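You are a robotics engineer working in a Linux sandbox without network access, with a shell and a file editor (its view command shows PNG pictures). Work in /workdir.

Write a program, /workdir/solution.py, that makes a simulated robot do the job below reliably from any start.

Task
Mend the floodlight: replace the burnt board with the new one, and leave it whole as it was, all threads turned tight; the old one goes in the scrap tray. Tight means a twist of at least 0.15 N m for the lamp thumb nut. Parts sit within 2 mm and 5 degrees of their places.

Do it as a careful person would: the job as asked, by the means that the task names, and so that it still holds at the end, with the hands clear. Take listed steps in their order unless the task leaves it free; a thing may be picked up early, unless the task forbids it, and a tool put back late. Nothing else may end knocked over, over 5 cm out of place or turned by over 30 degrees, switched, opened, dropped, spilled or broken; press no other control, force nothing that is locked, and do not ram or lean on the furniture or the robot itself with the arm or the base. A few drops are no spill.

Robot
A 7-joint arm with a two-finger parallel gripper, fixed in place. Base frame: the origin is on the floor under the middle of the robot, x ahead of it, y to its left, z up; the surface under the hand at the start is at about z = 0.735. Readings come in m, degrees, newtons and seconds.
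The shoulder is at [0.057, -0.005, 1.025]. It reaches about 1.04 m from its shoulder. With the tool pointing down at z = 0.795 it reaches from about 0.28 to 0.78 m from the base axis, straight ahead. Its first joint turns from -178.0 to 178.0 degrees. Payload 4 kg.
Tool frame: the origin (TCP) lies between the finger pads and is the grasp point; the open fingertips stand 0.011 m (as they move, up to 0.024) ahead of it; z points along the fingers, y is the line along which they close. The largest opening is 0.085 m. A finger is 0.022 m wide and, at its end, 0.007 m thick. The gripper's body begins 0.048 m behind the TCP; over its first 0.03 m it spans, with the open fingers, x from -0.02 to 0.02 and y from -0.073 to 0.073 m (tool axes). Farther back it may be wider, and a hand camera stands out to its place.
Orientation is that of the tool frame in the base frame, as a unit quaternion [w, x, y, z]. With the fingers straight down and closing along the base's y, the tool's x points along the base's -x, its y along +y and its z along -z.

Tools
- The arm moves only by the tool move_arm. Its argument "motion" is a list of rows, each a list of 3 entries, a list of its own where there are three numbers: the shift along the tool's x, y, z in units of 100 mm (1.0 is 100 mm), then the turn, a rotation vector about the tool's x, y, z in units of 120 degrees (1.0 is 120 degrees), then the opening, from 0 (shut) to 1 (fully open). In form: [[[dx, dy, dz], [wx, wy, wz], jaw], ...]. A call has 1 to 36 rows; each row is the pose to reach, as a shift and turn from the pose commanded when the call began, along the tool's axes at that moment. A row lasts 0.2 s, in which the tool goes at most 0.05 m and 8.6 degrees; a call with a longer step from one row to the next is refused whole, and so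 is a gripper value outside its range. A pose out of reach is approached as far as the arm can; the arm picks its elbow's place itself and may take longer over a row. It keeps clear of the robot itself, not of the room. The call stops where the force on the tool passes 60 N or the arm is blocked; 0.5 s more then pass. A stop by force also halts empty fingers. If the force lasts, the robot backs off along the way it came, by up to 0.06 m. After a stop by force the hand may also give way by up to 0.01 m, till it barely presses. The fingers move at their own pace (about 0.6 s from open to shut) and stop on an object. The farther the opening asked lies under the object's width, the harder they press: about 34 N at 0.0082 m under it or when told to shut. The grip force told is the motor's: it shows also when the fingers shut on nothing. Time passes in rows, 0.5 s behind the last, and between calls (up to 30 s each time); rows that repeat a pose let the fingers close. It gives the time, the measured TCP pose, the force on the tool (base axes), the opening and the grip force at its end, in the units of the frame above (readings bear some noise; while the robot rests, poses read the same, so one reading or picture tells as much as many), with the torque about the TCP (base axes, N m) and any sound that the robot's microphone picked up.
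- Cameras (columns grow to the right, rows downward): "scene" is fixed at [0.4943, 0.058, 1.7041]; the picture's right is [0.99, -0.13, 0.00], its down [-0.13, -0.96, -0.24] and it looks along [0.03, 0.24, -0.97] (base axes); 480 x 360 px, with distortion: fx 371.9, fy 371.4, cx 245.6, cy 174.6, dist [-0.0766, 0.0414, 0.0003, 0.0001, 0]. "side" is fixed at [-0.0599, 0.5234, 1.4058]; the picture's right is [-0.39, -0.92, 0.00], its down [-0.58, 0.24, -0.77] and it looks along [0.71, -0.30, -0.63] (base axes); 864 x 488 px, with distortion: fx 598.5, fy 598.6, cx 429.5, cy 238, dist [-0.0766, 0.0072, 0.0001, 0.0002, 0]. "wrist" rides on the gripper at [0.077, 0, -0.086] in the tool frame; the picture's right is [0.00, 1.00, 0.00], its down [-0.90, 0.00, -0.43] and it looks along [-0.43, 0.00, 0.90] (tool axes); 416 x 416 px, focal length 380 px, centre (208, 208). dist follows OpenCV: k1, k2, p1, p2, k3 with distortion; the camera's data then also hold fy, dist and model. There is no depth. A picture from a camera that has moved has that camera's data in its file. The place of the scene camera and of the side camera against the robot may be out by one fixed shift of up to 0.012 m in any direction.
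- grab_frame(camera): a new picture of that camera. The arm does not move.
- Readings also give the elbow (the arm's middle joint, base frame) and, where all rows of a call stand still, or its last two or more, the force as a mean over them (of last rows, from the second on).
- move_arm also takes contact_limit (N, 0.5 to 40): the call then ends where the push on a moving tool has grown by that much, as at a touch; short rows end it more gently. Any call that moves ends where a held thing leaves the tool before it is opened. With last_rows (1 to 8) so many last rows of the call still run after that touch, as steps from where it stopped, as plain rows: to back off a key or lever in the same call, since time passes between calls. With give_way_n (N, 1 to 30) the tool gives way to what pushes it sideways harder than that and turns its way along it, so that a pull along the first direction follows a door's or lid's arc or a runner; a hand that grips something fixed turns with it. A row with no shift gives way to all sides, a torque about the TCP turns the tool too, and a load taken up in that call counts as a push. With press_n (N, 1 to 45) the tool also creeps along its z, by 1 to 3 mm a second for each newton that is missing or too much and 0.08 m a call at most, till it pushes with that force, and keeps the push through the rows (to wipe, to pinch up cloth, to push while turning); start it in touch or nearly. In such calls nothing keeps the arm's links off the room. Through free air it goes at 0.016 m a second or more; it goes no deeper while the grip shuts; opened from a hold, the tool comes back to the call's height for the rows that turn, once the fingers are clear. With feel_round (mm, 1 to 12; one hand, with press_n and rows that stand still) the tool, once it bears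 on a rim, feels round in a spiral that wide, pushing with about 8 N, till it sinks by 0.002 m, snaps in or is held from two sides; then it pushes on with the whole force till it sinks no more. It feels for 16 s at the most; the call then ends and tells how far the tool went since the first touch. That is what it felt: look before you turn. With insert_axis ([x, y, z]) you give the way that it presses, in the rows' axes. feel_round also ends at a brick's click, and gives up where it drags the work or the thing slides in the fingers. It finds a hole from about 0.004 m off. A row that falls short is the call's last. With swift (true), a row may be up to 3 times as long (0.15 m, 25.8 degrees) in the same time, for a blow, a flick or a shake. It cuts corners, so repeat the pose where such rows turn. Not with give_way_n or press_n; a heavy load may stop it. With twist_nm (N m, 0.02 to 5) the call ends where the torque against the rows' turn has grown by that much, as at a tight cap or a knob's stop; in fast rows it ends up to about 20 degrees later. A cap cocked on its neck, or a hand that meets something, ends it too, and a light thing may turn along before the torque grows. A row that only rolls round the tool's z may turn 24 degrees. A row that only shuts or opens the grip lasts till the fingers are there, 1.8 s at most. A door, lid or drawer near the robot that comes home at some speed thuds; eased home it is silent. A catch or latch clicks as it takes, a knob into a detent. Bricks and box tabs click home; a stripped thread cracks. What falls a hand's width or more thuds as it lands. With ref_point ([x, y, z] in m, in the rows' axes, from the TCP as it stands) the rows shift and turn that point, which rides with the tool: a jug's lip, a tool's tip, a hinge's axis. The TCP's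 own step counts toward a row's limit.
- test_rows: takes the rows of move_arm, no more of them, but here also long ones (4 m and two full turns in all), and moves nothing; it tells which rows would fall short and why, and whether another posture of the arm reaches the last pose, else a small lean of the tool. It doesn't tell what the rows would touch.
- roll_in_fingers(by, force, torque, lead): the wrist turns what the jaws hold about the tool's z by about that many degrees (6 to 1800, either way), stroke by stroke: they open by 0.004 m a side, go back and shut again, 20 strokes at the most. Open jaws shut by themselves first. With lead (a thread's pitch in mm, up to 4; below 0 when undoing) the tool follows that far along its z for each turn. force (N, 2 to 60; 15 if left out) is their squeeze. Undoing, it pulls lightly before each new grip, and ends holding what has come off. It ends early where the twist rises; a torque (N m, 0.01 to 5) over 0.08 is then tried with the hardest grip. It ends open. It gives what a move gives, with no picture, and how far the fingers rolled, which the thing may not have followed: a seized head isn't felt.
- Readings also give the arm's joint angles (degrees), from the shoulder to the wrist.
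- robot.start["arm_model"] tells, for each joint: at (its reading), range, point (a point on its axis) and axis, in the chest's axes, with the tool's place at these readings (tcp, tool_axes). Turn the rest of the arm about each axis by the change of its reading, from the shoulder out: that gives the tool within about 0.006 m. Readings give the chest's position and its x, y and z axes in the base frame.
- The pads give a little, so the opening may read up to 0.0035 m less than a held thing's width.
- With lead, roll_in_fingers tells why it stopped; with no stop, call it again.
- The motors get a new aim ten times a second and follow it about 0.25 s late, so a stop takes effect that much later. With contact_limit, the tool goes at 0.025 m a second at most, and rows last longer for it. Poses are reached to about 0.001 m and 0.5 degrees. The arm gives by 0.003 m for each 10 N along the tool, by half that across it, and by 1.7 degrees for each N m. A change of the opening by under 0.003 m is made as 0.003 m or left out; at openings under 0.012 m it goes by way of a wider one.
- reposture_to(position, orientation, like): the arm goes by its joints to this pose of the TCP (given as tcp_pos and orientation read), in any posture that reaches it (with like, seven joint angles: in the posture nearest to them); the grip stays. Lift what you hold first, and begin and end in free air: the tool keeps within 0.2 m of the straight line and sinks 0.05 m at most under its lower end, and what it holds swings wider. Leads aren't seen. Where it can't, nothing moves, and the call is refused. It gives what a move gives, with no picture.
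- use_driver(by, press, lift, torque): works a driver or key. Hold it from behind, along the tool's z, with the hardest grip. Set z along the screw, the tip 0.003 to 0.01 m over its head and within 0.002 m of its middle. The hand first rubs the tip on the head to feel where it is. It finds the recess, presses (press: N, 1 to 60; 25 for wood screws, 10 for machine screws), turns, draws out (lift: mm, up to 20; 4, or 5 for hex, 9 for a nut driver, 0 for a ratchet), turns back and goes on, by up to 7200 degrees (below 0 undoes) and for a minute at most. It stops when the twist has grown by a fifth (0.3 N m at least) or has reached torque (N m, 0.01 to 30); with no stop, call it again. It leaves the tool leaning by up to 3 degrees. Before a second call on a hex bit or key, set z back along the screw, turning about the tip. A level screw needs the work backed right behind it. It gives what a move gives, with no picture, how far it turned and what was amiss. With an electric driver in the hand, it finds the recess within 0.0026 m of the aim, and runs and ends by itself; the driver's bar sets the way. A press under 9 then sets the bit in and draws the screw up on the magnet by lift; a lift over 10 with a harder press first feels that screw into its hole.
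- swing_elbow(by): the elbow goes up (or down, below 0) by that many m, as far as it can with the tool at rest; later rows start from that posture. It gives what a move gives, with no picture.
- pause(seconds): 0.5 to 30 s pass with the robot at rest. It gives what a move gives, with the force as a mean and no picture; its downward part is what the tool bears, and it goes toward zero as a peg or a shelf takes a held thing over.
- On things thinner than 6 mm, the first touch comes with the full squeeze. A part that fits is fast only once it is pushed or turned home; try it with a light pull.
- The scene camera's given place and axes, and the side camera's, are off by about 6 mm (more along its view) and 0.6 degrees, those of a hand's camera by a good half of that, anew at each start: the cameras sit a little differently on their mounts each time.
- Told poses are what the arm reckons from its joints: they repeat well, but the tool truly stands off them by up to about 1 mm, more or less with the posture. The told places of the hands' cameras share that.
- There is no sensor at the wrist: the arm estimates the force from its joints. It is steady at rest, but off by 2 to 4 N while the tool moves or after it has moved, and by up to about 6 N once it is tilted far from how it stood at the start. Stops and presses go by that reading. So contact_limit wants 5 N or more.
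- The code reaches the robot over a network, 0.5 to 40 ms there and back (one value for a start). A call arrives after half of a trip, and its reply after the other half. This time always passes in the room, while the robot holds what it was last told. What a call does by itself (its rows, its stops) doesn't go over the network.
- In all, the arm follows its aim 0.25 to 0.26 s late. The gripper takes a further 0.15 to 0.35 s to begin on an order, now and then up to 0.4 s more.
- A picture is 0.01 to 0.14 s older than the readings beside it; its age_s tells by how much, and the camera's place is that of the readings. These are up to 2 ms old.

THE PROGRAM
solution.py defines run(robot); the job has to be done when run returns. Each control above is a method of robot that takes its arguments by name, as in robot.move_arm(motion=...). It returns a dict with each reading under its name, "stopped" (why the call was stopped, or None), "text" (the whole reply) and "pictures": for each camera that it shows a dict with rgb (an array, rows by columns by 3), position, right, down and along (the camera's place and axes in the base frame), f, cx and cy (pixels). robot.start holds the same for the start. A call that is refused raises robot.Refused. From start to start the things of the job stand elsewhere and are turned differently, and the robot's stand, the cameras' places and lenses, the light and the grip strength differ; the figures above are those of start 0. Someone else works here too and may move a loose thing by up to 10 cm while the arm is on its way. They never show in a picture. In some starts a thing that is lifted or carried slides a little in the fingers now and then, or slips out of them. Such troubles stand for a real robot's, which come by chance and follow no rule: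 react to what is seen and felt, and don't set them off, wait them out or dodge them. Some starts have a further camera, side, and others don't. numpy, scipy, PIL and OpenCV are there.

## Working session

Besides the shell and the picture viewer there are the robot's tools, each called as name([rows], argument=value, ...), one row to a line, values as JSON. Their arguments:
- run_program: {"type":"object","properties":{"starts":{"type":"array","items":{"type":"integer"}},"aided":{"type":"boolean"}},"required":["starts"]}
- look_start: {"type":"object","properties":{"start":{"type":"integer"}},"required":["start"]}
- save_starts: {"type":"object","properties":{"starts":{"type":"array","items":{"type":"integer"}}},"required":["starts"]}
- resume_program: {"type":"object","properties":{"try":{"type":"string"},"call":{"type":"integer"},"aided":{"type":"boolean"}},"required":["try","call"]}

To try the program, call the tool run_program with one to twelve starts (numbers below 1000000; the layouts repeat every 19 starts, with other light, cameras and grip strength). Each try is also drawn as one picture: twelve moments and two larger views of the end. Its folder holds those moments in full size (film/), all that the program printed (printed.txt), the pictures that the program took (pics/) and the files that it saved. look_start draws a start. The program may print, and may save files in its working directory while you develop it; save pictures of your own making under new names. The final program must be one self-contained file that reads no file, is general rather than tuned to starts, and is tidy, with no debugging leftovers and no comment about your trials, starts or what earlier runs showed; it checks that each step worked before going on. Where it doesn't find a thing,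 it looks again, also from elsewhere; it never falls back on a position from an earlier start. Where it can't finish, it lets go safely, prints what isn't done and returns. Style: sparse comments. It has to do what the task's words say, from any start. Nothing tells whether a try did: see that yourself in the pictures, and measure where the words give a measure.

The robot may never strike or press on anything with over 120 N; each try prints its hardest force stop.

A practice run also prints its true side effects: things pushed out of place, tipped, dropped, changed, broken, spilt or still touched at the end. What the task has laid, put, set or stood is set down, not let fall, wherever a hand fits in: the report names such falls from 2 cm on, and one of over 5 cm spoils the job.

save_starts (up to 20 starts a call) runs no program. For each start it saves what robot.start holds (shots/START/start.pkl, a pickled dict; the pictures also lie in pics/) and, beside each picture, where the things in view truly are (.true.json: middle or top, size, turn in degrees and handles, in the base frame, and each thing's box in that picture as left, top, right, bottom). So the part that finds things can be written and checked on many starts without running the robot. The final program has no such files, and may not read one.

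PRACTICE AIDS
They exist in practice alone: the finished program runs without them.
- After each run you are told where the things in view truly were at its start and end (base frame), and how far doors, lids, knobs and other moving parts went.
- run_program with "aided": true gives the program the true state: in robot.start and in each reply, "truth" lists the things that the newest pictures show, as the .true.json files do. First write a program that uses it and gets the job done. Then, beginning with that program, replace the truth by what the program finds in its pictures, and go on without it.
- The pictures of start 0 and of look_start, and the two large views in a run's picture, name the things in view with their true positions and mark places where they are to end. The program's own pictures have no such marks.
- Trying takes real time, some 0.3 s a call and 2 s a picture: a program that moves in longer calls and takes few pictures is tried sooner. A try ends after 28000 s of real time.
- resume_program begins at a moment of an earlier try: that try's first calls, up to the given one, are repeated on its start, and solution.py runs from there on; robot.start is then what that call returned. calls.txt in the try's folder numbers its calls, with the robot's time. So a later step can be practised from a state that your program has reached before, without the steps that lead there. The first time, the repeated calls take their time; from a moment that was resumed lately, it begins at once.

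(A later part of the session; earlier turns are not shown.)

View /workdir/v/sc_b.png

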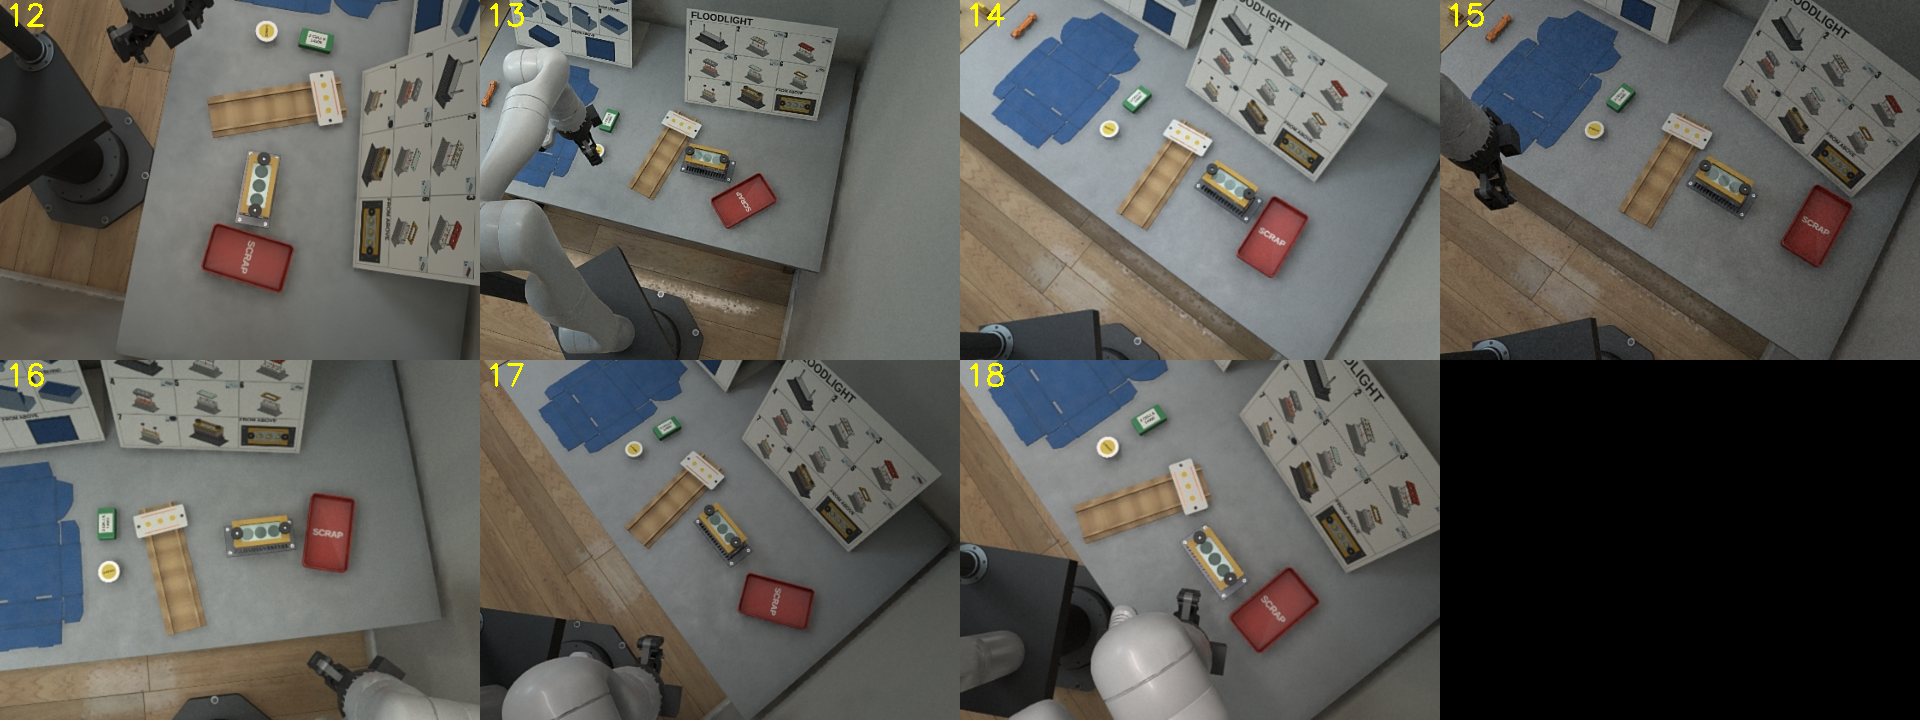

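```bash
cd /workdir; mkdir -p dev; cat > dev/base.py <<'E'
import numpy as np, cv2, pickle, time
from scipy.spatial.transform import Rotation as Rot

def quatR(q): return Rot.from_quat([q[1],q[2],q[3],q[0]]).as_matrix()
def down(yaw_deg, lean=0.0):
    a=np.radians(yaw_deg); x=np.array([np.cos(a),np.sin(a),0]); z=np.array([0,0,-1.0])
    R=np.column_stack([x,np.cross(z,x),z])
    return R@Rot.from_rotvec([0,np.radians(lean),0]).as_matrix()
class Arm:
    def __init__(s,robot):
        s.robot=robot; s.last=robot.start; s.jaw=1.0; s.log=[]
    def take(s,r,tag=''):
        s.last=r
        s.log.append((tag,{k:v for k,v in r.items()}))
        print(tag,'t',r.get('time'),'p',r['tcp_pos'],'q',r['orientation'],'F',r['contact_force'],'T',r['wrist_torque'],'w',r['grip_width'],r['finger_force'],'j',r['joint angles'],'stop',r['stopped'],list(r.get('pictures',{})))
        return r
    @property
    def p(s): return np.array(s.last['tcp_pos'],float)
    @property
    def R(s): return quatR(s.last['orientation'])
    def go(s,p=None,R=None,jaw=None,step=0.04,hold=0,tag='go',**kw):
        p0,R0=s.p,s.R
        p=p0 if p is None else np.array(p,float); R=R0 if R is None else R
        if jaw is not None: s.jaw=jaw
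        d=R0.T@(p-p0); w=Rot.from_matrix(R0.T@R).as_rotvec(degrees=True)
        n=int(max(1,np.ceil(np.linalg.norm(d)/step),np.ceil(np.linalg.norm(w)/8)))
        rows=[[list(d*k/n/0.1),list(w*k/n/120),s.jaw] for k in range(1,n+1)]
        rows+= [rows[-1]]*hold
        return s.take(s.robot.move_arm(motion=rows,**kw),tag)
    def pic(s,cam='wrist',tag='pic'):
        r=s.robot.grab_frame(camera=cam)
        s.log.append((tag,dict(r)))
        return r
    def save(s,name='log.pkl'):
        pickle.dump(s.log,open(name,'wb'))
def truth(r,name):
    return [t for t in r['truth'] if t['name']==name] if isinstance(r['truth'],list) else [t for t in r['truth']['things'] if t['name']==name]
E
cat > dev/e1.py <<'E'
def run(robot):
    a=Arm(robot)
    print(type(robot.start['truth']), dir(robot))
    L=np.array(truth(robot.start,'front frame')[0]['centre'])
    B=truth(robot.start,'new board')[0]
    t=time.time()
    r=a.go([L[0],L[1],0.95],down(135)); print(r['text']); print(r.keys()); print(time.time()-t)
    r=a.pic(); print(r['text']); print(r.keys())
    a.go([L[0],L[1],0.89]); a.pic()
    a.go([L[0],L[1],0.86]); a.pic()
    a.go([L[0],L[1],0.90],down(225)); a.pic()
    a.go([L[0],L[1],0.86],down(225)); a.pic()
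    a.go([L[0]+0.03,L[1]+0.03,0.88],down(225,-30)); a.pic()
    a.go([L[0],L[1],0.93],down(135)); a.pic()
    a.go([B['centre'][0],B['centre'][1],0.93],down(180+B['yaw'])); a.pic()
    a.go([B['centre'][0],B['centre'][1],0.80],down(180+B['yaw'])); a.pic()
    a.go([B['centre'][0],B['centre'][1],0.80],jaw=0,hold=4); a.pic()
    a.go([B['centre'][0],B['centre'][1],0.95],jaw=1); a.pic()
    a.save()
E
cat dev/base.py dev/e1.py > solution.py
```

```text
(no output)
```

run_program(starts=[1], aided=true)

```text
start 1: the program ran to its end; ended at 19 s after 22 calls; force stops 0; side effects: none; picture: runs/002_start1/film.png
truly, at the start (base frame, m): new board middle [0.524, 0.519, 0.749], turned -33.0 degrees; spacer plate middle [0.576, 0.293, 0.78], turned -45.0 degrees; reflector block middle [0.576, 0.293, 0.792], turned -45.0 degrees; cover pane middle [0.576, 0.293, 0.804], turned -45.0 degrees; front frame middle [0.576, 0.293, 0.811], turned -45.0 degrees; lamp thumb nut middle [0.541, 0.329, 0.822], turned -45.0 degrees; lamp thumb nut middle [0.612, 0.258, 0.822], turned -45.0 degrees; burnt board middle [0.576, 0.293, 0.775], turned -45.0 degrees; scrap tray top [0.643, 0.116, 0.739], turned -62.0 degrees; o-ring tin middle [0.308, 0.506, 0.744], turned -37.0 degrees; ribbed parts rest middle [0.467, 0.431, 0.741], turned -33.0 degrees; blue shipping box right front ear middle [0.194, 0.519, 0.736], turned to -0.0 degrees (shut 90.0, open 0.0); blue shipping box right side middle [0.256, 0.58, 0.736], turned to 0.0 degrees (shut 90.0, open 0.0); spare cell case middle [0.385, 0.583, 0.744], turned -49.0 degrees; blue shipping box right back ear middle [0.316, 0.641, 0.736], turned to 0.0 degrees (shut 90.0, open 0.0)
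truly, at the end (base frame, m): new board middle [0.524, 0.519, 0.749], turned -33.0 degrees; spacer plate middle [0.576, 0.293, 0.78], turned -45.0 degrees; reflector block middle [0.576, 0.293, 0.792], turned -45.0 degrees; cover pane middle [0.576, 0.293, 0.804], turned -45.0 degrees; front frame middle [0.576, 0.293, 0.811], turned -45.0 degrees; lamp thumb nut middle [0.541, 0.329, 0.822], turned -45.0 degrees; lamp thumb nut middle [0.612, 0.258, 0.822], turned -45.0 degrees; burnt board middle [0.576, 0.293, 0.775], turned -45.0 degrees; scrap tray top [0.643, 0.116, 0.739], turned -62.0 degrees; ribbed parts rest middle [0.467, 0.431, 0.741], turned -33.0 degrees; spare cell case middle [0.385, 0.583, 0.744], turned -49.0 degrees; o-ring tin middle [0.308, 0.506, 0.744], turned -37.0 degrees; blue shipping box right back ear middle [0.316, 0.641, 0.736], turned to 0.0 degrees (shut 90.0, open 0.0); blue shipping box right lid wing middle [0.368, 0.708, 0.736], turned to 0.0 degrees (shut 90.0, open 0.0); leaflet middle [0.837, 0.48, 0.868], turned -53.0 degrees; blue shipping box right side middle [0.256, 0.58, 0.736], turned to 0.0 degrees (shut 90.0, open 0.0)
truly, parts that move: blue shipping box right front ear turns from 90 (shut) to 0 (open) degrees: -0 at the start, -0 to -0 on the way, -0 at the end; blue shipping box right side turns from 90 (shut) to 0 (open) degrees: 0 at the start, 0 to 0 on the way, 0 at the end; blue shipping box right back ear turns from 90 (shut) to 0 (open) degrees: 0 at the start, 0 to 0 on the way, 0 at the end; blue shipping box right lid wing turns from 90 (shut) to 0 (open) degrees: 0 at the start, 0 to 0 on the way, 0 at the end
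, 0.924, -0.001]
contact_force: [1.0, 0.3, 0.4]
wrist_torque: [-0.16, 0.26, 0.09]
grip_width: 0.0853
finger_force: 0.0
joint angles: [34.6, 43.4, 11.4, 60.0, -8.1, 77.5, 110.5]
elbow: [0.3022, 0.16, 1.33]
joints allow a turn about the tool's z of: [310.0, -80.0]
chest position: [0.0001, -0.0001, 1.0249]
chest axes: [[1.0, 0.0, 0.0], [0.0, 1.0, 0.0], [0.0, 0.0, 1.0]]
dict_keys(['stopped', 'text', 'time', 'tcp_pos', 'orientation', 'contact_force', 'wrist_torque', 'grip_width', 'finger_force', 'joint angles', 'elbow', "joints allow a turn about the tool's z of", 'chest position', 'chest axes', 'truth', 'pictures'])
1.1221191883087158
taken
dict_keys(['stopped', 'text', 'taken', 'truth', 'pictures'])
go t 3.1 p [0.5749, 0.2931, 0.8905] q [0.0, 0.383, 0.924, 0.0] F [-0.4, 0.8, 0.3] T [-0.13, -0.03, -0.16] w 0.0853 0.1 j [35.6, 45.8, 12.4, 66.7, -9.5, 68.4, 111.6] stop None []
go t 3.8 p [0.5767, 0.2932, 0.8599] q [0.0, 0.383, 0.924, 0.0] F [0.1, 1.5, 1.3] T [0.03, 0.08, 0.07] w 0.0853 0.1 j [35.2, 47.9, 11.6, 68.6, -9.5, 64.4, 111.9] stop None []
go t 6.8 p [0.5756, 0.2933, 0.8987] q [0.0, -0.382, 0.924, -0.001] F [0.3, 0.7, 0.6] T [0.08, 0.16, 0.19] w 0.0853 0.0 j [11.4, 51.9, -41.6, 64.3, 32.8, 74.9, 175.2] stop None []
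go t 7.6 p [0.576, 0.2932, 0.8616] q [-0.001, -0.385, 0.923, 0.002] F [-0.8, 0.4, 1.8] T [-0.11, -0.1, 0.16] w 0.0853 0.1 j [11.1, 54.2, -40.7, 67.1, 34.0, 70.2, 174.6] stop None []
go t 8.9 p [0.606, 0.3223, 0.8795] q [0.24, -0.369, 0.893, 0.095] F [1.2, -2.0, 0.9] T [0.18, 0.22, 0.37] w 0.0853 0.1 j [-2.2, 47.4, -48.4, 94.3, 57.1, 29.6, 152.5] stop None []
go t 11.8 p [0.5757, 0.2934, 0.9301] q [-0.002, 0.381, 0.925, 0.004] F [-0.3, 0.3, 1.2] T [0.17, -0.09, 0.01] w 0.0853 0.1 j [15.0, 47.6, -32.2, 61.9, 23.4, 76.1, 91.4] stop None []
go t 13.7 p [0.5255, 0.5184, 0.9294] q [-0.001, 0.286, 0.958, -0.004] F [0.6, -0.6, -0.1] T [0.26, -0.04, 0.27] w 0.0853 0.1 j [45.8, 69.3, -28.6, 11.2, 27.2, 101.3, 95.5] stop None []
go t 15.2 p [0.5239, 0.5202, 0.7995] q [0.0, 0.282, 0.959, 0.002] F [-0.7, 0.2, 0.2] T [0.02, -0.07, 0.22] w 0.0853 0.1 j [41.3, 70.5, -28.3, 34.6, 27.1, 78.5, 90.0] stop None []
go t 17.3 p [0.5239, 0.5184, 0.8005] q [-0.001, 0.282, 0.959, 0.001] F [0.0, 0.6, 0.9] T [0.01, 0.04, 0.11] w 0.0 22.6 j [41.1, 70.3, -28.3, 35.0, 27.0, 78.4, 90.0] stop None []
go t 18.7 p [0.5231, 0.519, 0.9496] q [0.0, 0.283, 0.959, 0.003] F [-0.5, 0.7, -0.1] T [-0.09, 0.01, 0.0] w 0.0853 0.1 j [46.3, 68.3, -27.2, 9.1, 25.8, 103.2, 96.5] stop None []
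```

```bash
cd /workdir; ls runs/002_start1 runs/002_start1/pics; head -30 runs/002_start1/printed.txt; cat runs/002_start1/calls.txt | cut -c1-200; cat runs/002_start1/pics/*2*wrist.json | head -3
cat > mont.py <<'E'
import sys,cv2,numpy as np
out=sys.argv[1]; sc=float(sys.argv[2]); nc=int(sys.argv[3]); fs=sys.argv[4:]
ims=[]
for f in fs:
    im=cv2.imread(f); im=cv2.resize(im,None,fx=sc,fy=sc,interpolation=cv2.INTER_CUBIC if sc>=1 else cv2.INTER_AREA)
    cv2.putText(im,f.split('/')[-1][:14],(3,14),0,0.5,(0,255,255),1); ims.append(im)
h=max(i.shape[0] for i in ims); w=max(i.shape[1] for i in ims)
ims=[cv2.copyMakeBorder(i,0,h-i.shape[0],0,w-i.shape[1],0) for i in ims]
while len(ims)%nc: ims.append(ims[0]*0)
cv2.imwrite(out,np.vstack([np.hstack(ims[i:i+nc]) for i in range(0,len(ims),nc)]))
E
python3 mont.py v/m.png 1.2 4 runs/002_start1/pics/*wrist.png
```

```text
runs/002_start1:
calls.txt
film
film.png
log.pkl
pics
printed.txt
solution.py

runs/002_start1/pics:
000_scene.json
000_scene.png
000_side.json
000_side.png
000_wrist.json
000_wrist.png
002_wrist.json
002_wrist.png
004_wrist.json
004_wrist.png
006_wrist.json
006_wrist.png
009_wrist.json
009_wrist.png
011_wrist.json
011_wrist.png
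013_wrist.json
013_wrist.png
015_wrist.json
015_wrist.png
018_wrist.json
018_wrist.png
020_wrist.json
020_wrist.png
022_wrist.json
022_wrist.png
025_wrist.json
025_wrist.png
<class 'list'> ['Refused', '__class__', '__delattr__', '__dict__', '__dir__', '__doc__', '__eq__', '__firstlineno__', '__format__', '__ge__', '__getattr__', '__getattribute__', '__getstate__', '__gt__', '__hash__', '__init__', '__init_subclass__', '__le__', '__lt__', '__module__', '__ne__', '__new__', '__reduce__', '__reduce_ex__', '__repr__', '__setattr__', '__sizeof__', '__static_attributes__', '__str__', '__subclasshook__', '__weakref__', '_answer', '_n', 'start']
go t 2.2 p [0.5772, 0.2926, 0.9499] q [-0.001, 0.384, 0.924, -0.001] F [1.0, 0.3, 0.4] T [-0.16, 0.26, 0.09] w 0.0853 0.0 j [34.6, 43.4, 11.4, 60.0, -8.1, 77.5, 110.5] stop None []
time: 2.2
tcp_pos: [0.5772, 0.2926, 0.9499]
orientation: [-0.001, 0.384, 0.924, -0.001]
contact_force: [1.0, 0.3, 0.4]
wrist_torque: [-0.16, 0.26, 0.09]
grip_width: 0.0853
finger_force: 0.0
joint angles: [34.6, 43.4, 11.4, 60.0, -8.1, 77.5, 110.5]
elbow: [0.3022, 0.16, 1.33]
joints allow a turn about the tool's z of: [310.0, -80.0]
chest position: [0.0001, -0.0001, 1.0249]
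chest axes: [[1.0, 0.0, 0.0], [0.0, 1.0, 0.0], [0.0, 0.0, 1.0]]
dict_keys(['stopped', 'text', 'time', 'tcp_pos', 'orientation', 'contact_force', 'wrist_torque', 'grip_width', 'finger_force', 'joint angles', 'elbow', "joints allow a turn about the tool's z of", 'chest position', 'chest axes', 'truth', 'pictures'])
1.1221191883087158
taken
dict_keys(['stopped', 'text', 'taken', 'truth', 'pictures'])
go t 3.1 p [0.5749, 0.2931, 0.8905] q [0.0, 0.383, 0.924, 0.0] F [-0.4, 0.8, 0.3] T [-0.13, -0.03, -0.16] w 0.0853 0.1 j [35.6, 45.8, 12.4, 66.7, -9.5, 68.4, 111.6] stop None []
go t 3.8 p [0.5767, 0.2932, 0.8599] q [0.0, 0.383, 0.924, 0.0] F [0.1, 1.5, 1.3] T [0.03, 0.08, 0.07] w 0.0853 0.1 j [35.2, 47.9, 11.6, 68.6, -9.5, 64.4, 111.9] stop None []
go t 6.8 p [0.5756, 0.2933, 0.8987] q [0.0, -0.382, 0.924, -0.001] F [0.3, 0.7, 0.6] T [0.08, 0.16, 0.19] w 0.0853 0.0 j [11.4, 51.9, -41.6, 64.3, 32.8, 74.9, 175.2] stop None []
go t 7.6 p [0.576, 0.2932, 0.8616] q [-0.001, -0.385, 0.923, 0.002] F [-0.8, 0.4, 1.8] T [-0.11, -0.1, 0.16] w 0.0853 0.1 j [11.1, 54.2, -40.7, 67.1, 34.0, 70.2, 174.6] stop None []
go t 8.9 p [0.606, 0.3223, 0.8795] q [0.24, -0.369, 0.893, 0.095] F [1.2, -2.0, 0.9] T [0.18, 0.22, 0.37] w 0.0853 0.1 j [-2.2, 47.4, -48.4, 94.3, 57.1, 29.6, 152.5] stop None []
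go t 11.8 p [0.5757, 0.2934, 0.9301] q [-0.002, 0.381, 0.925, 0.004] F [-0.3, 0.3, 1.2] T [0.17, -0.09, 0.01] w 0.0853 0.1 j [15.0, 47.6, -32.2, 61.9, 23.4, 76.1, 91.4] stop None []
go t 13.7 p [0.5255, 0.5184, 0.9294] q [-0.001, 0.286, 0.958, -0.004] F [0.6, -0.6, -0.1] T [0.26, -0.04, 0.27] w 0.0853 0.1 j [45.8, 69.3, -28.6, 11.2, 27.2, 101.3, 95.5] stop None []
go t 15.2 p [0.5239, 0.5202, 0.7995] q [0.0, 0.282, 0.959, 0.002] F [-0.7, 0.2, 0.2] T [0.02, -0.07, 0.22] w 0.0853 0.1 j [41.3, 70.5, -28.3, 34.6, 27.1, 78.5, 90.0] stop None []
go t 17.3 p [0.5239, 0.5184, 0.8005] q [-0.001, 0.282, 0.959, 0.001] F [0.0, 0.6, 0.9] T [0.01, 0.04, 0.11] w 0.0 22.6 j [41.1, 70.3, -28.3, 35.0, 27.0, 78.4, 90.0] stop None []
go t 18.7 p [0.5231, 0.519, 0.9496] q [0.0, 0.283, 0.959, 0.003] F [-0.5, 0.7, -0.1] T [-0.09, 0.01, 0.0] w 0.0853 0.1 j [46.3, 68.3, -27.2, 9.1, 25.8, 103.2, 96.5] stop None []
1 2.2 s move_arm
2 2.2 s grab_frame
3 3.1 s move_arm
4 3.1 s grab_frame
5 3.8 s move_arm
6 3.8 s grab_frame
7 6.8 s move_arm
8 6.8 s grab_frame
9 7.6 s move_arm
10 7.6 s grab_frame
11 8.9 s move_arm
12 8.9 s grab_frame
13 11.8 s move_arm
14 11.8 s grab_frame
15 13.7 s move_arm
16 13.7 s grab_frame
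17 15.2 s move_arm
18 15.2 s grab_frame
19 17.3 s move_arm
20 17.3 s grab_frame
21 18.7 s move_arm
22 18.7 s grab_frame
{"position": [0.5228, 0.3476, 1.0356], "right": [0.7073, 0.7069, -0.0038], "down": [0.6398, -0.6379, 0.4286], "along": [0.3006, -0.3056, -0.9034], "f": 379.8, "cx": 208.0, "cy": 208.0, "age_s": 0.043}{"position": [0.4586, 0.5619, 0.8847], "right": [0.5401, 0.8416, 0.0028], "down": [0.7595, -0.4888, 0.4291], "along": [0.3625, -0.2295, -0.9032], "f": 379.8, "cx": 208.0, "cy": 208.0, "age_s": 0.018}{"position": [0.4588, 0.5601, 0.8859], "right": [0.5403, 0.8415, 0.0016], "down": [0.7598, -0.4887, 0.4289], "along": [0.3616, -0.2305, -0.9034], "f": 379.8, "cx": 208.0, "cy": 208.0, "age_s": 0.044}{"position": [0.4582, 0.5606, 1.0349], "right": [0.5418, 0.8406, 0.0047], "down": [0.7584, -0.4912, 0.4283], "along": [0.3624, -0.2285, -0.9036], "f": 379.8, "cx": 208.0, "cy": 208.0, "age_s": 0.037}
```

View /workdir/v/m.png

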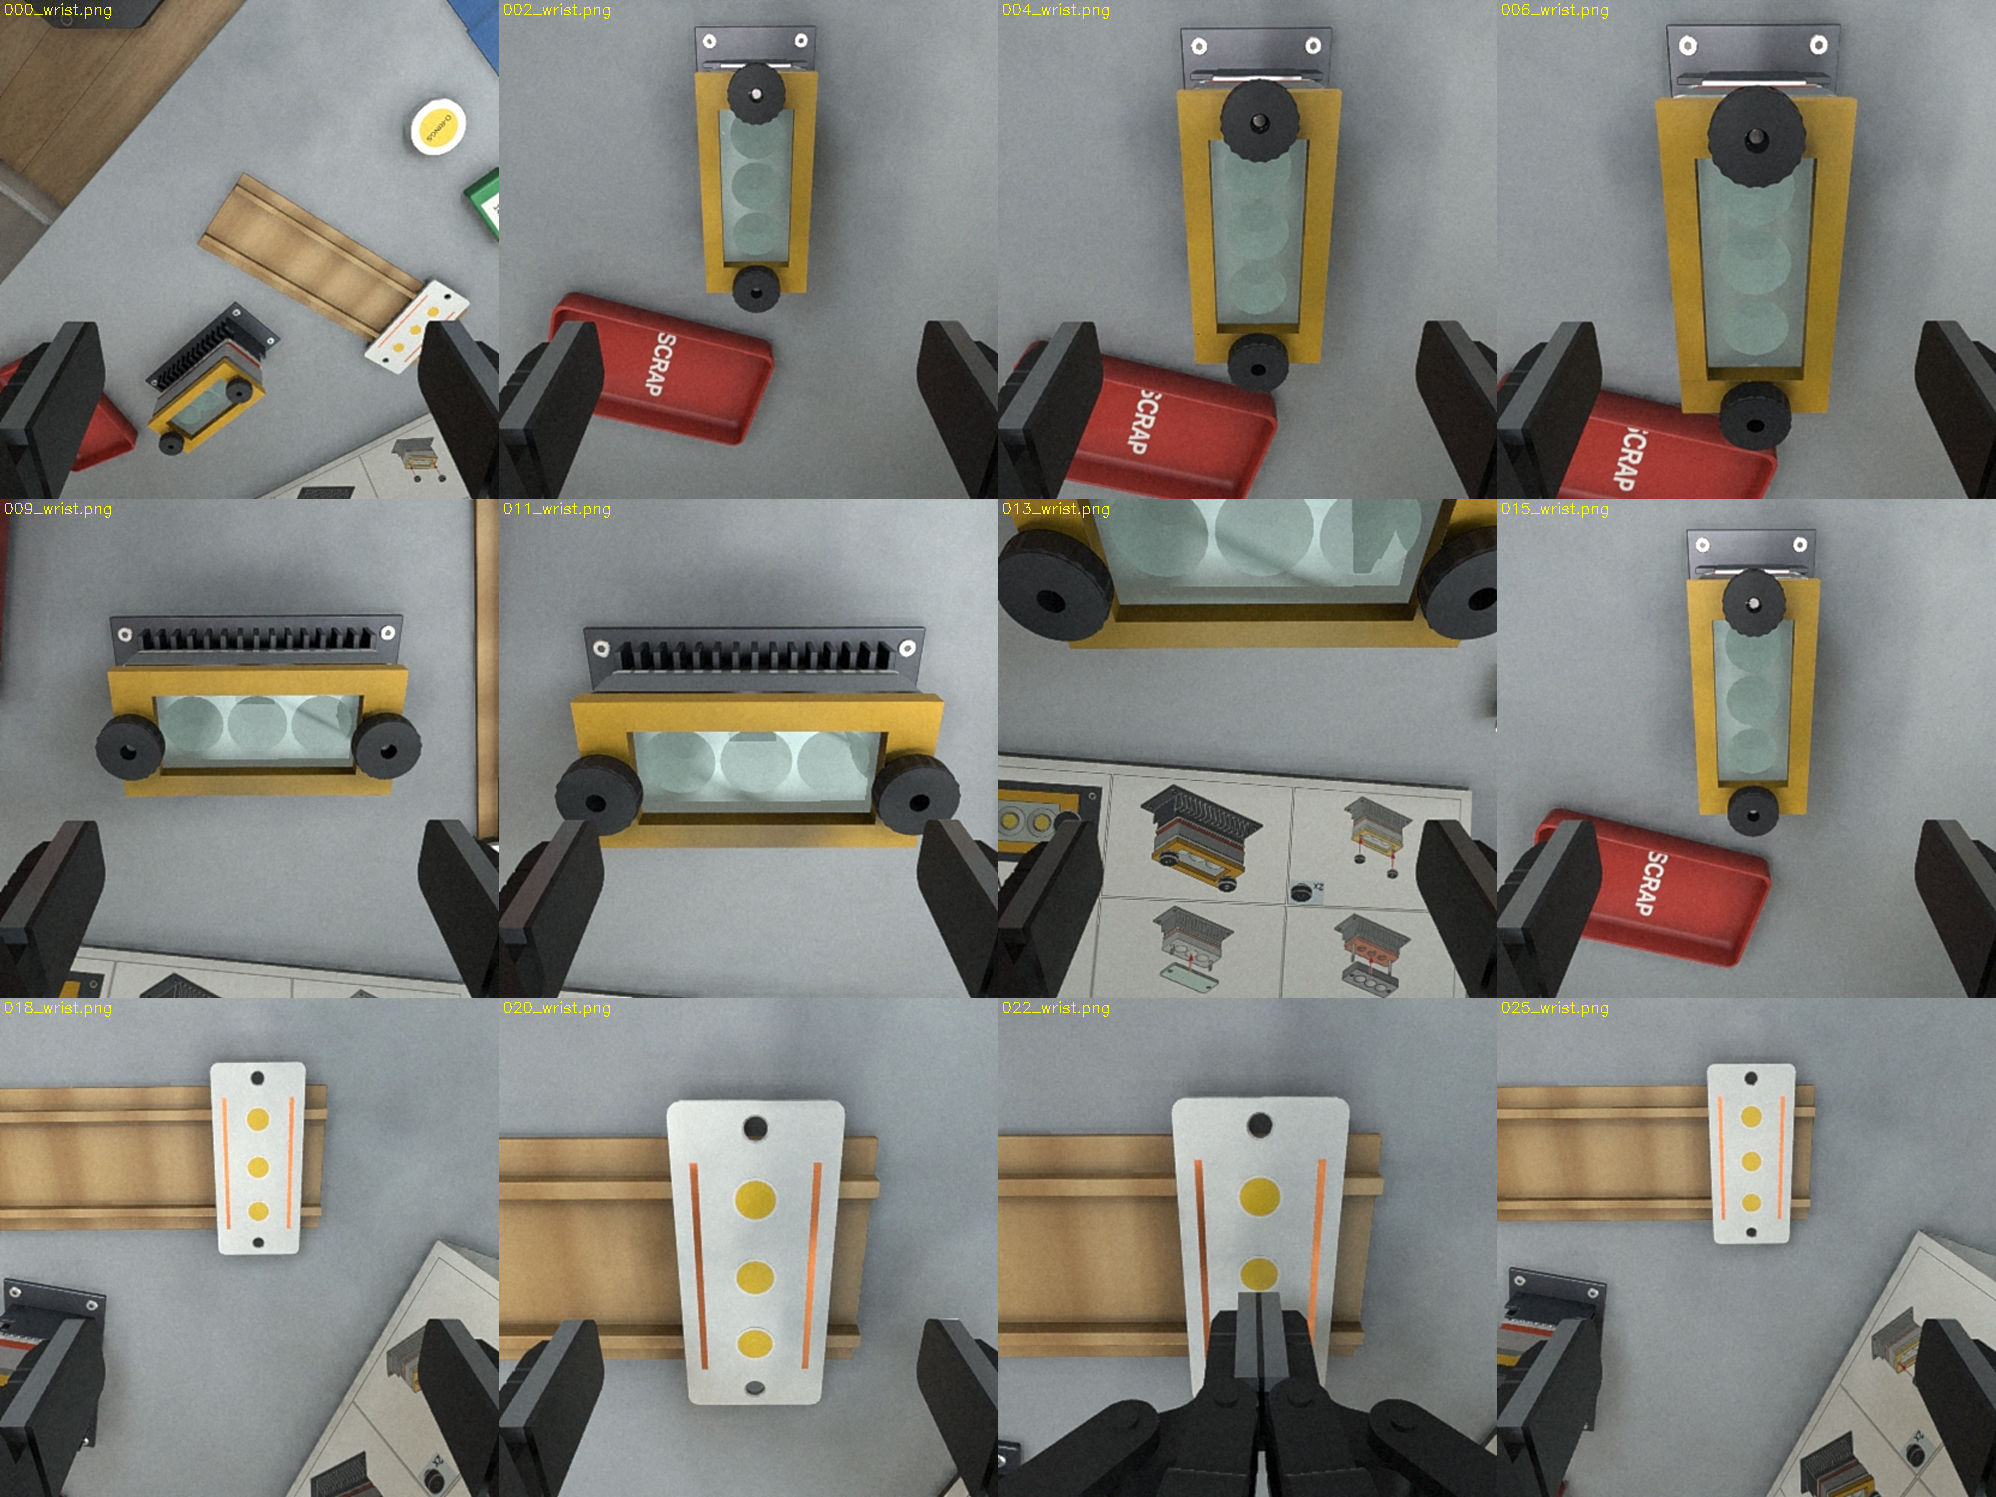

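```bash
cd /workdir; cat > dev/e2.py <<'E'
def run(robot):
    a=Arm(robot)
    L=np.array(truth(robot.start,'front frame')[0]['centre'])
    N=[np.array(t['centre']) for t in truth(robot.start,'lamp thumb nut')]
    def still(n=3,tag='still'):
        return a.take(robot.move_arm(motion=[[[0,0,0],[0,0,0],a.jaw]]*n),tag)
    P=L[:2]+np.array([-0.09,-0.09]); print('P',P)
    a.go([*P,0.90],down(135)); still(); still(); a.take(robot.pause(seconds=2),'pause')
    for jaw in (1,0.7,0.6,0.3,0):
        a.go([*P,0.775],down(135),jaw=jaw,hold=3); still()
        r=a.go([*P,0.735],contact_limit=8,tag='touch'); print(r['text']); still(); 
        a.go(a.p+[0,0,0.003],tag='up3'); 
        a.go([*P,0.775],tag='up')
    # small steps
    for k in range(6):
        a.take(robot.move_arm(motion=[[[0.003,0,0],[0,0,0],0]]*2),'dx0.3')
    for k in range(6):
        a.take(robot.move_arm(motion=[[[-0.003,0,0],[0,0,0],0]]*2),'-dx0.3')
    a.go([*P,0.88],jaw=0.5)
    for n in N:
        a.go([n[0],n[1],0.88],down(135),jaw=0.5); a.pic()
        a.go([n[0],n[1],0.841],down(135),contact_limit=10); a.pic()
        for k in range(6):
            r=robot.roll_in_fingers(by=-720,force=30,torque=1.0,lead=-1.0); a.take(r,'roll'); print(r['text'].split('chest axes')[0][:200],'...',r['text'].split('chest axes')[1]); 
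            r=a.pic(); print(truth(r,'lamp thumb nut'))
            if a.last['grip_width']<0.027: break
        a.jaw=0
        a.go(a.p+[0,0,0.03]); a.pic()
        Q=P+(n-L)[:2]*0.6
        a.go([*Q,a.p[2]]); a.go([*Q,0.775]); a.go([*Q,0.75],contact_limit=6); a.pic()
        a.go(jaw=0.5,hold=3); a.go([*Q,0.80]);a.pic(); a.go([*Q,0.88])
    a.go([L[0],L[1],0.88],down(135),jaw=1); a.pic()
    a.save()
E
cat dev/base.py dev/e2.py > solution.py
```

```text
(no output)
```

run_program(starts=[1], aided=true)

```text
start 1: the program ran to its end; ended at 552 s after 93 calls; force stops 0; side effects: none; picture: runs/003_start1/film.png
truly, at the start (base frame, m): new board middle [0.524, 0.519, 0.749], turned -33.0 degrees; spacer plate middle [0.576, 0.293, 0.78], turned -45.0 degrees; reflector block middle [0.576, 0.293, 0.792], turned -45.0 degrees; cover pane middle [0.576, 0.293, 0.804], turned -45.0 degrees; front frame middle [0.576, 0.293, 0.811], turned -45.0 degrees; lamp thumb nut middle [0.541, 0.329, 0.822], turned -45.0 degrees; lamp thumb nut middle [0.612, 0.258, 0.822], turned -45.0 degrees; burnt board middle [0.576, 0.293, 0.775], turned -45.0 degrees; scrap tray top [0.643, 0.116, 0.739], turned -62.0 degrees; o-ring tin middle [0.308, 0.506, 0.744], turned -37.0 degrees; ribbed parts rest middle [0.467, 0.431, 0.741], turned -33.0 degrees; blue shipping box right front ear middle [0.194, 0.519, 0.736], turned to -0.0 degrees (shut 90.0, open 0.0); blue shipping box right side middle [0.256, 0.58, 0.736], turned to 0.0 degrees (shut 90.0, open 0.0); spare cell case middle [0.385, 0.583, 0.744], turned -49.0 degrees; blue shipping box right back ear middle [0.316, 0.641, 0.736], turned to 0.0 degrees (shut 90.0, open 0.0)
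truly, at the end (base frame, m): new board middle [0.524, 0.519, 0.749], turned -33.0 degrees; spacer plate middle [0.576, 0.293, 0.78], turned -45.0 degrees; reflector block middle [0.576, 0.293, 0.792], turned -45.0 degrees; cover pane middle [0.576, 0.293, 0.804], turned -45.0 degrees; front frame middle [0.576, 0.293, 0.811], turned -45.0 degrees; lamp thumb nut middle [0.467, 0.225, 0.742], turned -134.0 degrees; lamp thumb nut middle [0.508, 0.183, 0.742], turned -150.0 degrees; burnt board middle [0.576, 0.293, 0.775], turned -45.0 degrees; scrap tray top [0.643, 0.116, 0.739], turned -62.0 degrees; ribbed parts rest middle [0.467, 0.431, 0.741], turned -33.0 degrees; scrap tray middle [0.643, 0.116, 0.747], turned -62.0 degrees; leaflet middle [0.837, 0.48, 0.868], turned -53.0 degrees; o-ring tin middle [0.308, 0.506, 0.744], turned -37.0 degrees; spare cell case middle [0.385, 0.583, 0.744], turned -49.0 degrees
truly, parts that move: blue shipping box right front ear turns from 90 (shut) to 0 (open) degrees: -0 at the start, -0 to -0 on the way, -0 at the end; blue shipping box right side turns from 90 (shut) to 0 (open) degrees: 0 at the start, 0 to 0 on the way, 0 at the end; blue shipping box right back ear turns from 90 (shut) to 0 (open) degrees: 0 at the start, 0 to 0 on the way, 0 at the end
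oot_top_z': [0.821, 0.835]}]
roll t 541.2 p [0.6106, 0.2571, 0.8547] q [0.012, -0.295, 0.955, 0.01] F [0.3, 0.8, 1.3] T [-0.19, 0.14, 0.12] w 0.0245 27.7 j [4.8, 57.0, -45.7, 65.9, 38.9, 70.1, 166.1] stop it has come off its thread and is still held []
time: 541.2
tcp_pos: [0.6106, 0.2571, 0.8547]
orientation: [0.012, -0.295, 0.955, 0.01]
contact_force: [0.3, 0.8, 1.3]
wrist_torque: [-0.19, 0.14, 0.12]
grip_width: 0.0245
finger_force: 27.7
joint ang ... : [[1.0, 0.0, 0.0], [0.0, 1.0, 0.0], [0.0, 0.0, 1.0]]
fingers rolled: -260.0
strokes: 2
stopped: it has come off its thread and is still held
[{'name': 'lamp thumb nut', 'centre': [0.467, 0.225, 0.742], 'size': [0.025, 0.025, 0.014], 'yaw': -134.0, 'tilt': 0, 'foot_top_z': [0.735, 0.749]}, {'name': 'lamp thumb nut', 'centre': [0.611, 0.258, 0.834], 'size': [0.025, 0.025, 0.014], 'yaw': -149.0, 'tilt': 3, 'foot_top_z': [0.826, 0.842]}]
go t 541.9 p [0.6103, 0.2573, 0.8851] q [0.012, -0.294, 0.956, 0.01] F [1.5, 1.4, 0.2] T [-0.3, 0.08, 0.19] w 0.0245 27.5 j [4.8, 55.1, -46.6, 63.7, 37.6, 73.7, 167.2] stop None []
go t 543.4 p [0.5076, 0.1819, 0.8848] q [0.012, -0.295, 0.955, 0.01] F [0.3, 1.9, 1.4] T [-0.25, 0.18, 0.03] w 0.0245 27.6 j [-8.6, 42.4, -50.4, 93.3, 35.8, 60.2, 162.4] stop None []
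go t 544.5 p [0.5083, 0.1819, 0.7743] q [0.012, -0.295, 0.955, 0.01] F [1.1, 0.0, 2.1] T [-0.07, 0.27, 0.12] w 0.0245 28.0 j [-4.4, 51.6, -42.4, 98.8, 45.1, 46.4, 155.3] stop None []
go t 545.9 p [0.5077, 0.182, 0.7627] q [0.012, -0.295, 0.955, 0.01] F [-0.7, -0.2, 1.3] T [0.05, 0.01, 0.05] w 0.0245 28.1 j [-3.8, 52.5, -41.4, 99.2, 46.2, 45.0, 154.4] stop stopped in row 1: the force on the tool changed by as much as was asked; the commanded pose now lies on the row's line, as far along as the tool got []
go t 547.6 p [0.5077, 0.1819, 0.7627] q [0.012, -0.295, 0.955, 0.01] F [-0.7, -0.2, 1.3] T [0.05, 0.0, 0.06] w 0.0425 0.1 j [-3.8, 52.5, -41.4, 99.2, 46.2, 45.0, 154.4] stop None []
go t 548.4 p [0.5078, 0.1816, 0.8006] q [0.012, -0.295, 0.955, 0.01] F [-0.5, 1.3, 1.5] T [-0.06, 0.14, -0.04] w 0.0425 0.0 j [-5.6, 49.1, -44.6, 98.2, 43.1, 49.4, 156.8] stop None []
go t 549.3 p [0.5074, 0.1825, 0.8798] q [0.012, -0.294, 0.956, 0.01] F [1.0, 1.1, 0.7] T [-0.27, 0.28, 0.12] w 0.0425 0.0 j [-8.6, 42.8, -50.5, 93.8, 36.7, 59.5, 161.5] stop None []
go t 551.8 p [0.575, 0.2938, 0.8795] q [-0.001, 0.383, 0.924, -0.003] F [1.1, 0.3, 1.1] T [0.09, 0.22, 0.13] w 0.0853 0.1 j [16.8, 49.8, -27.7, 66.0, 22.4, 69.5, 91.1] stop None []
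```

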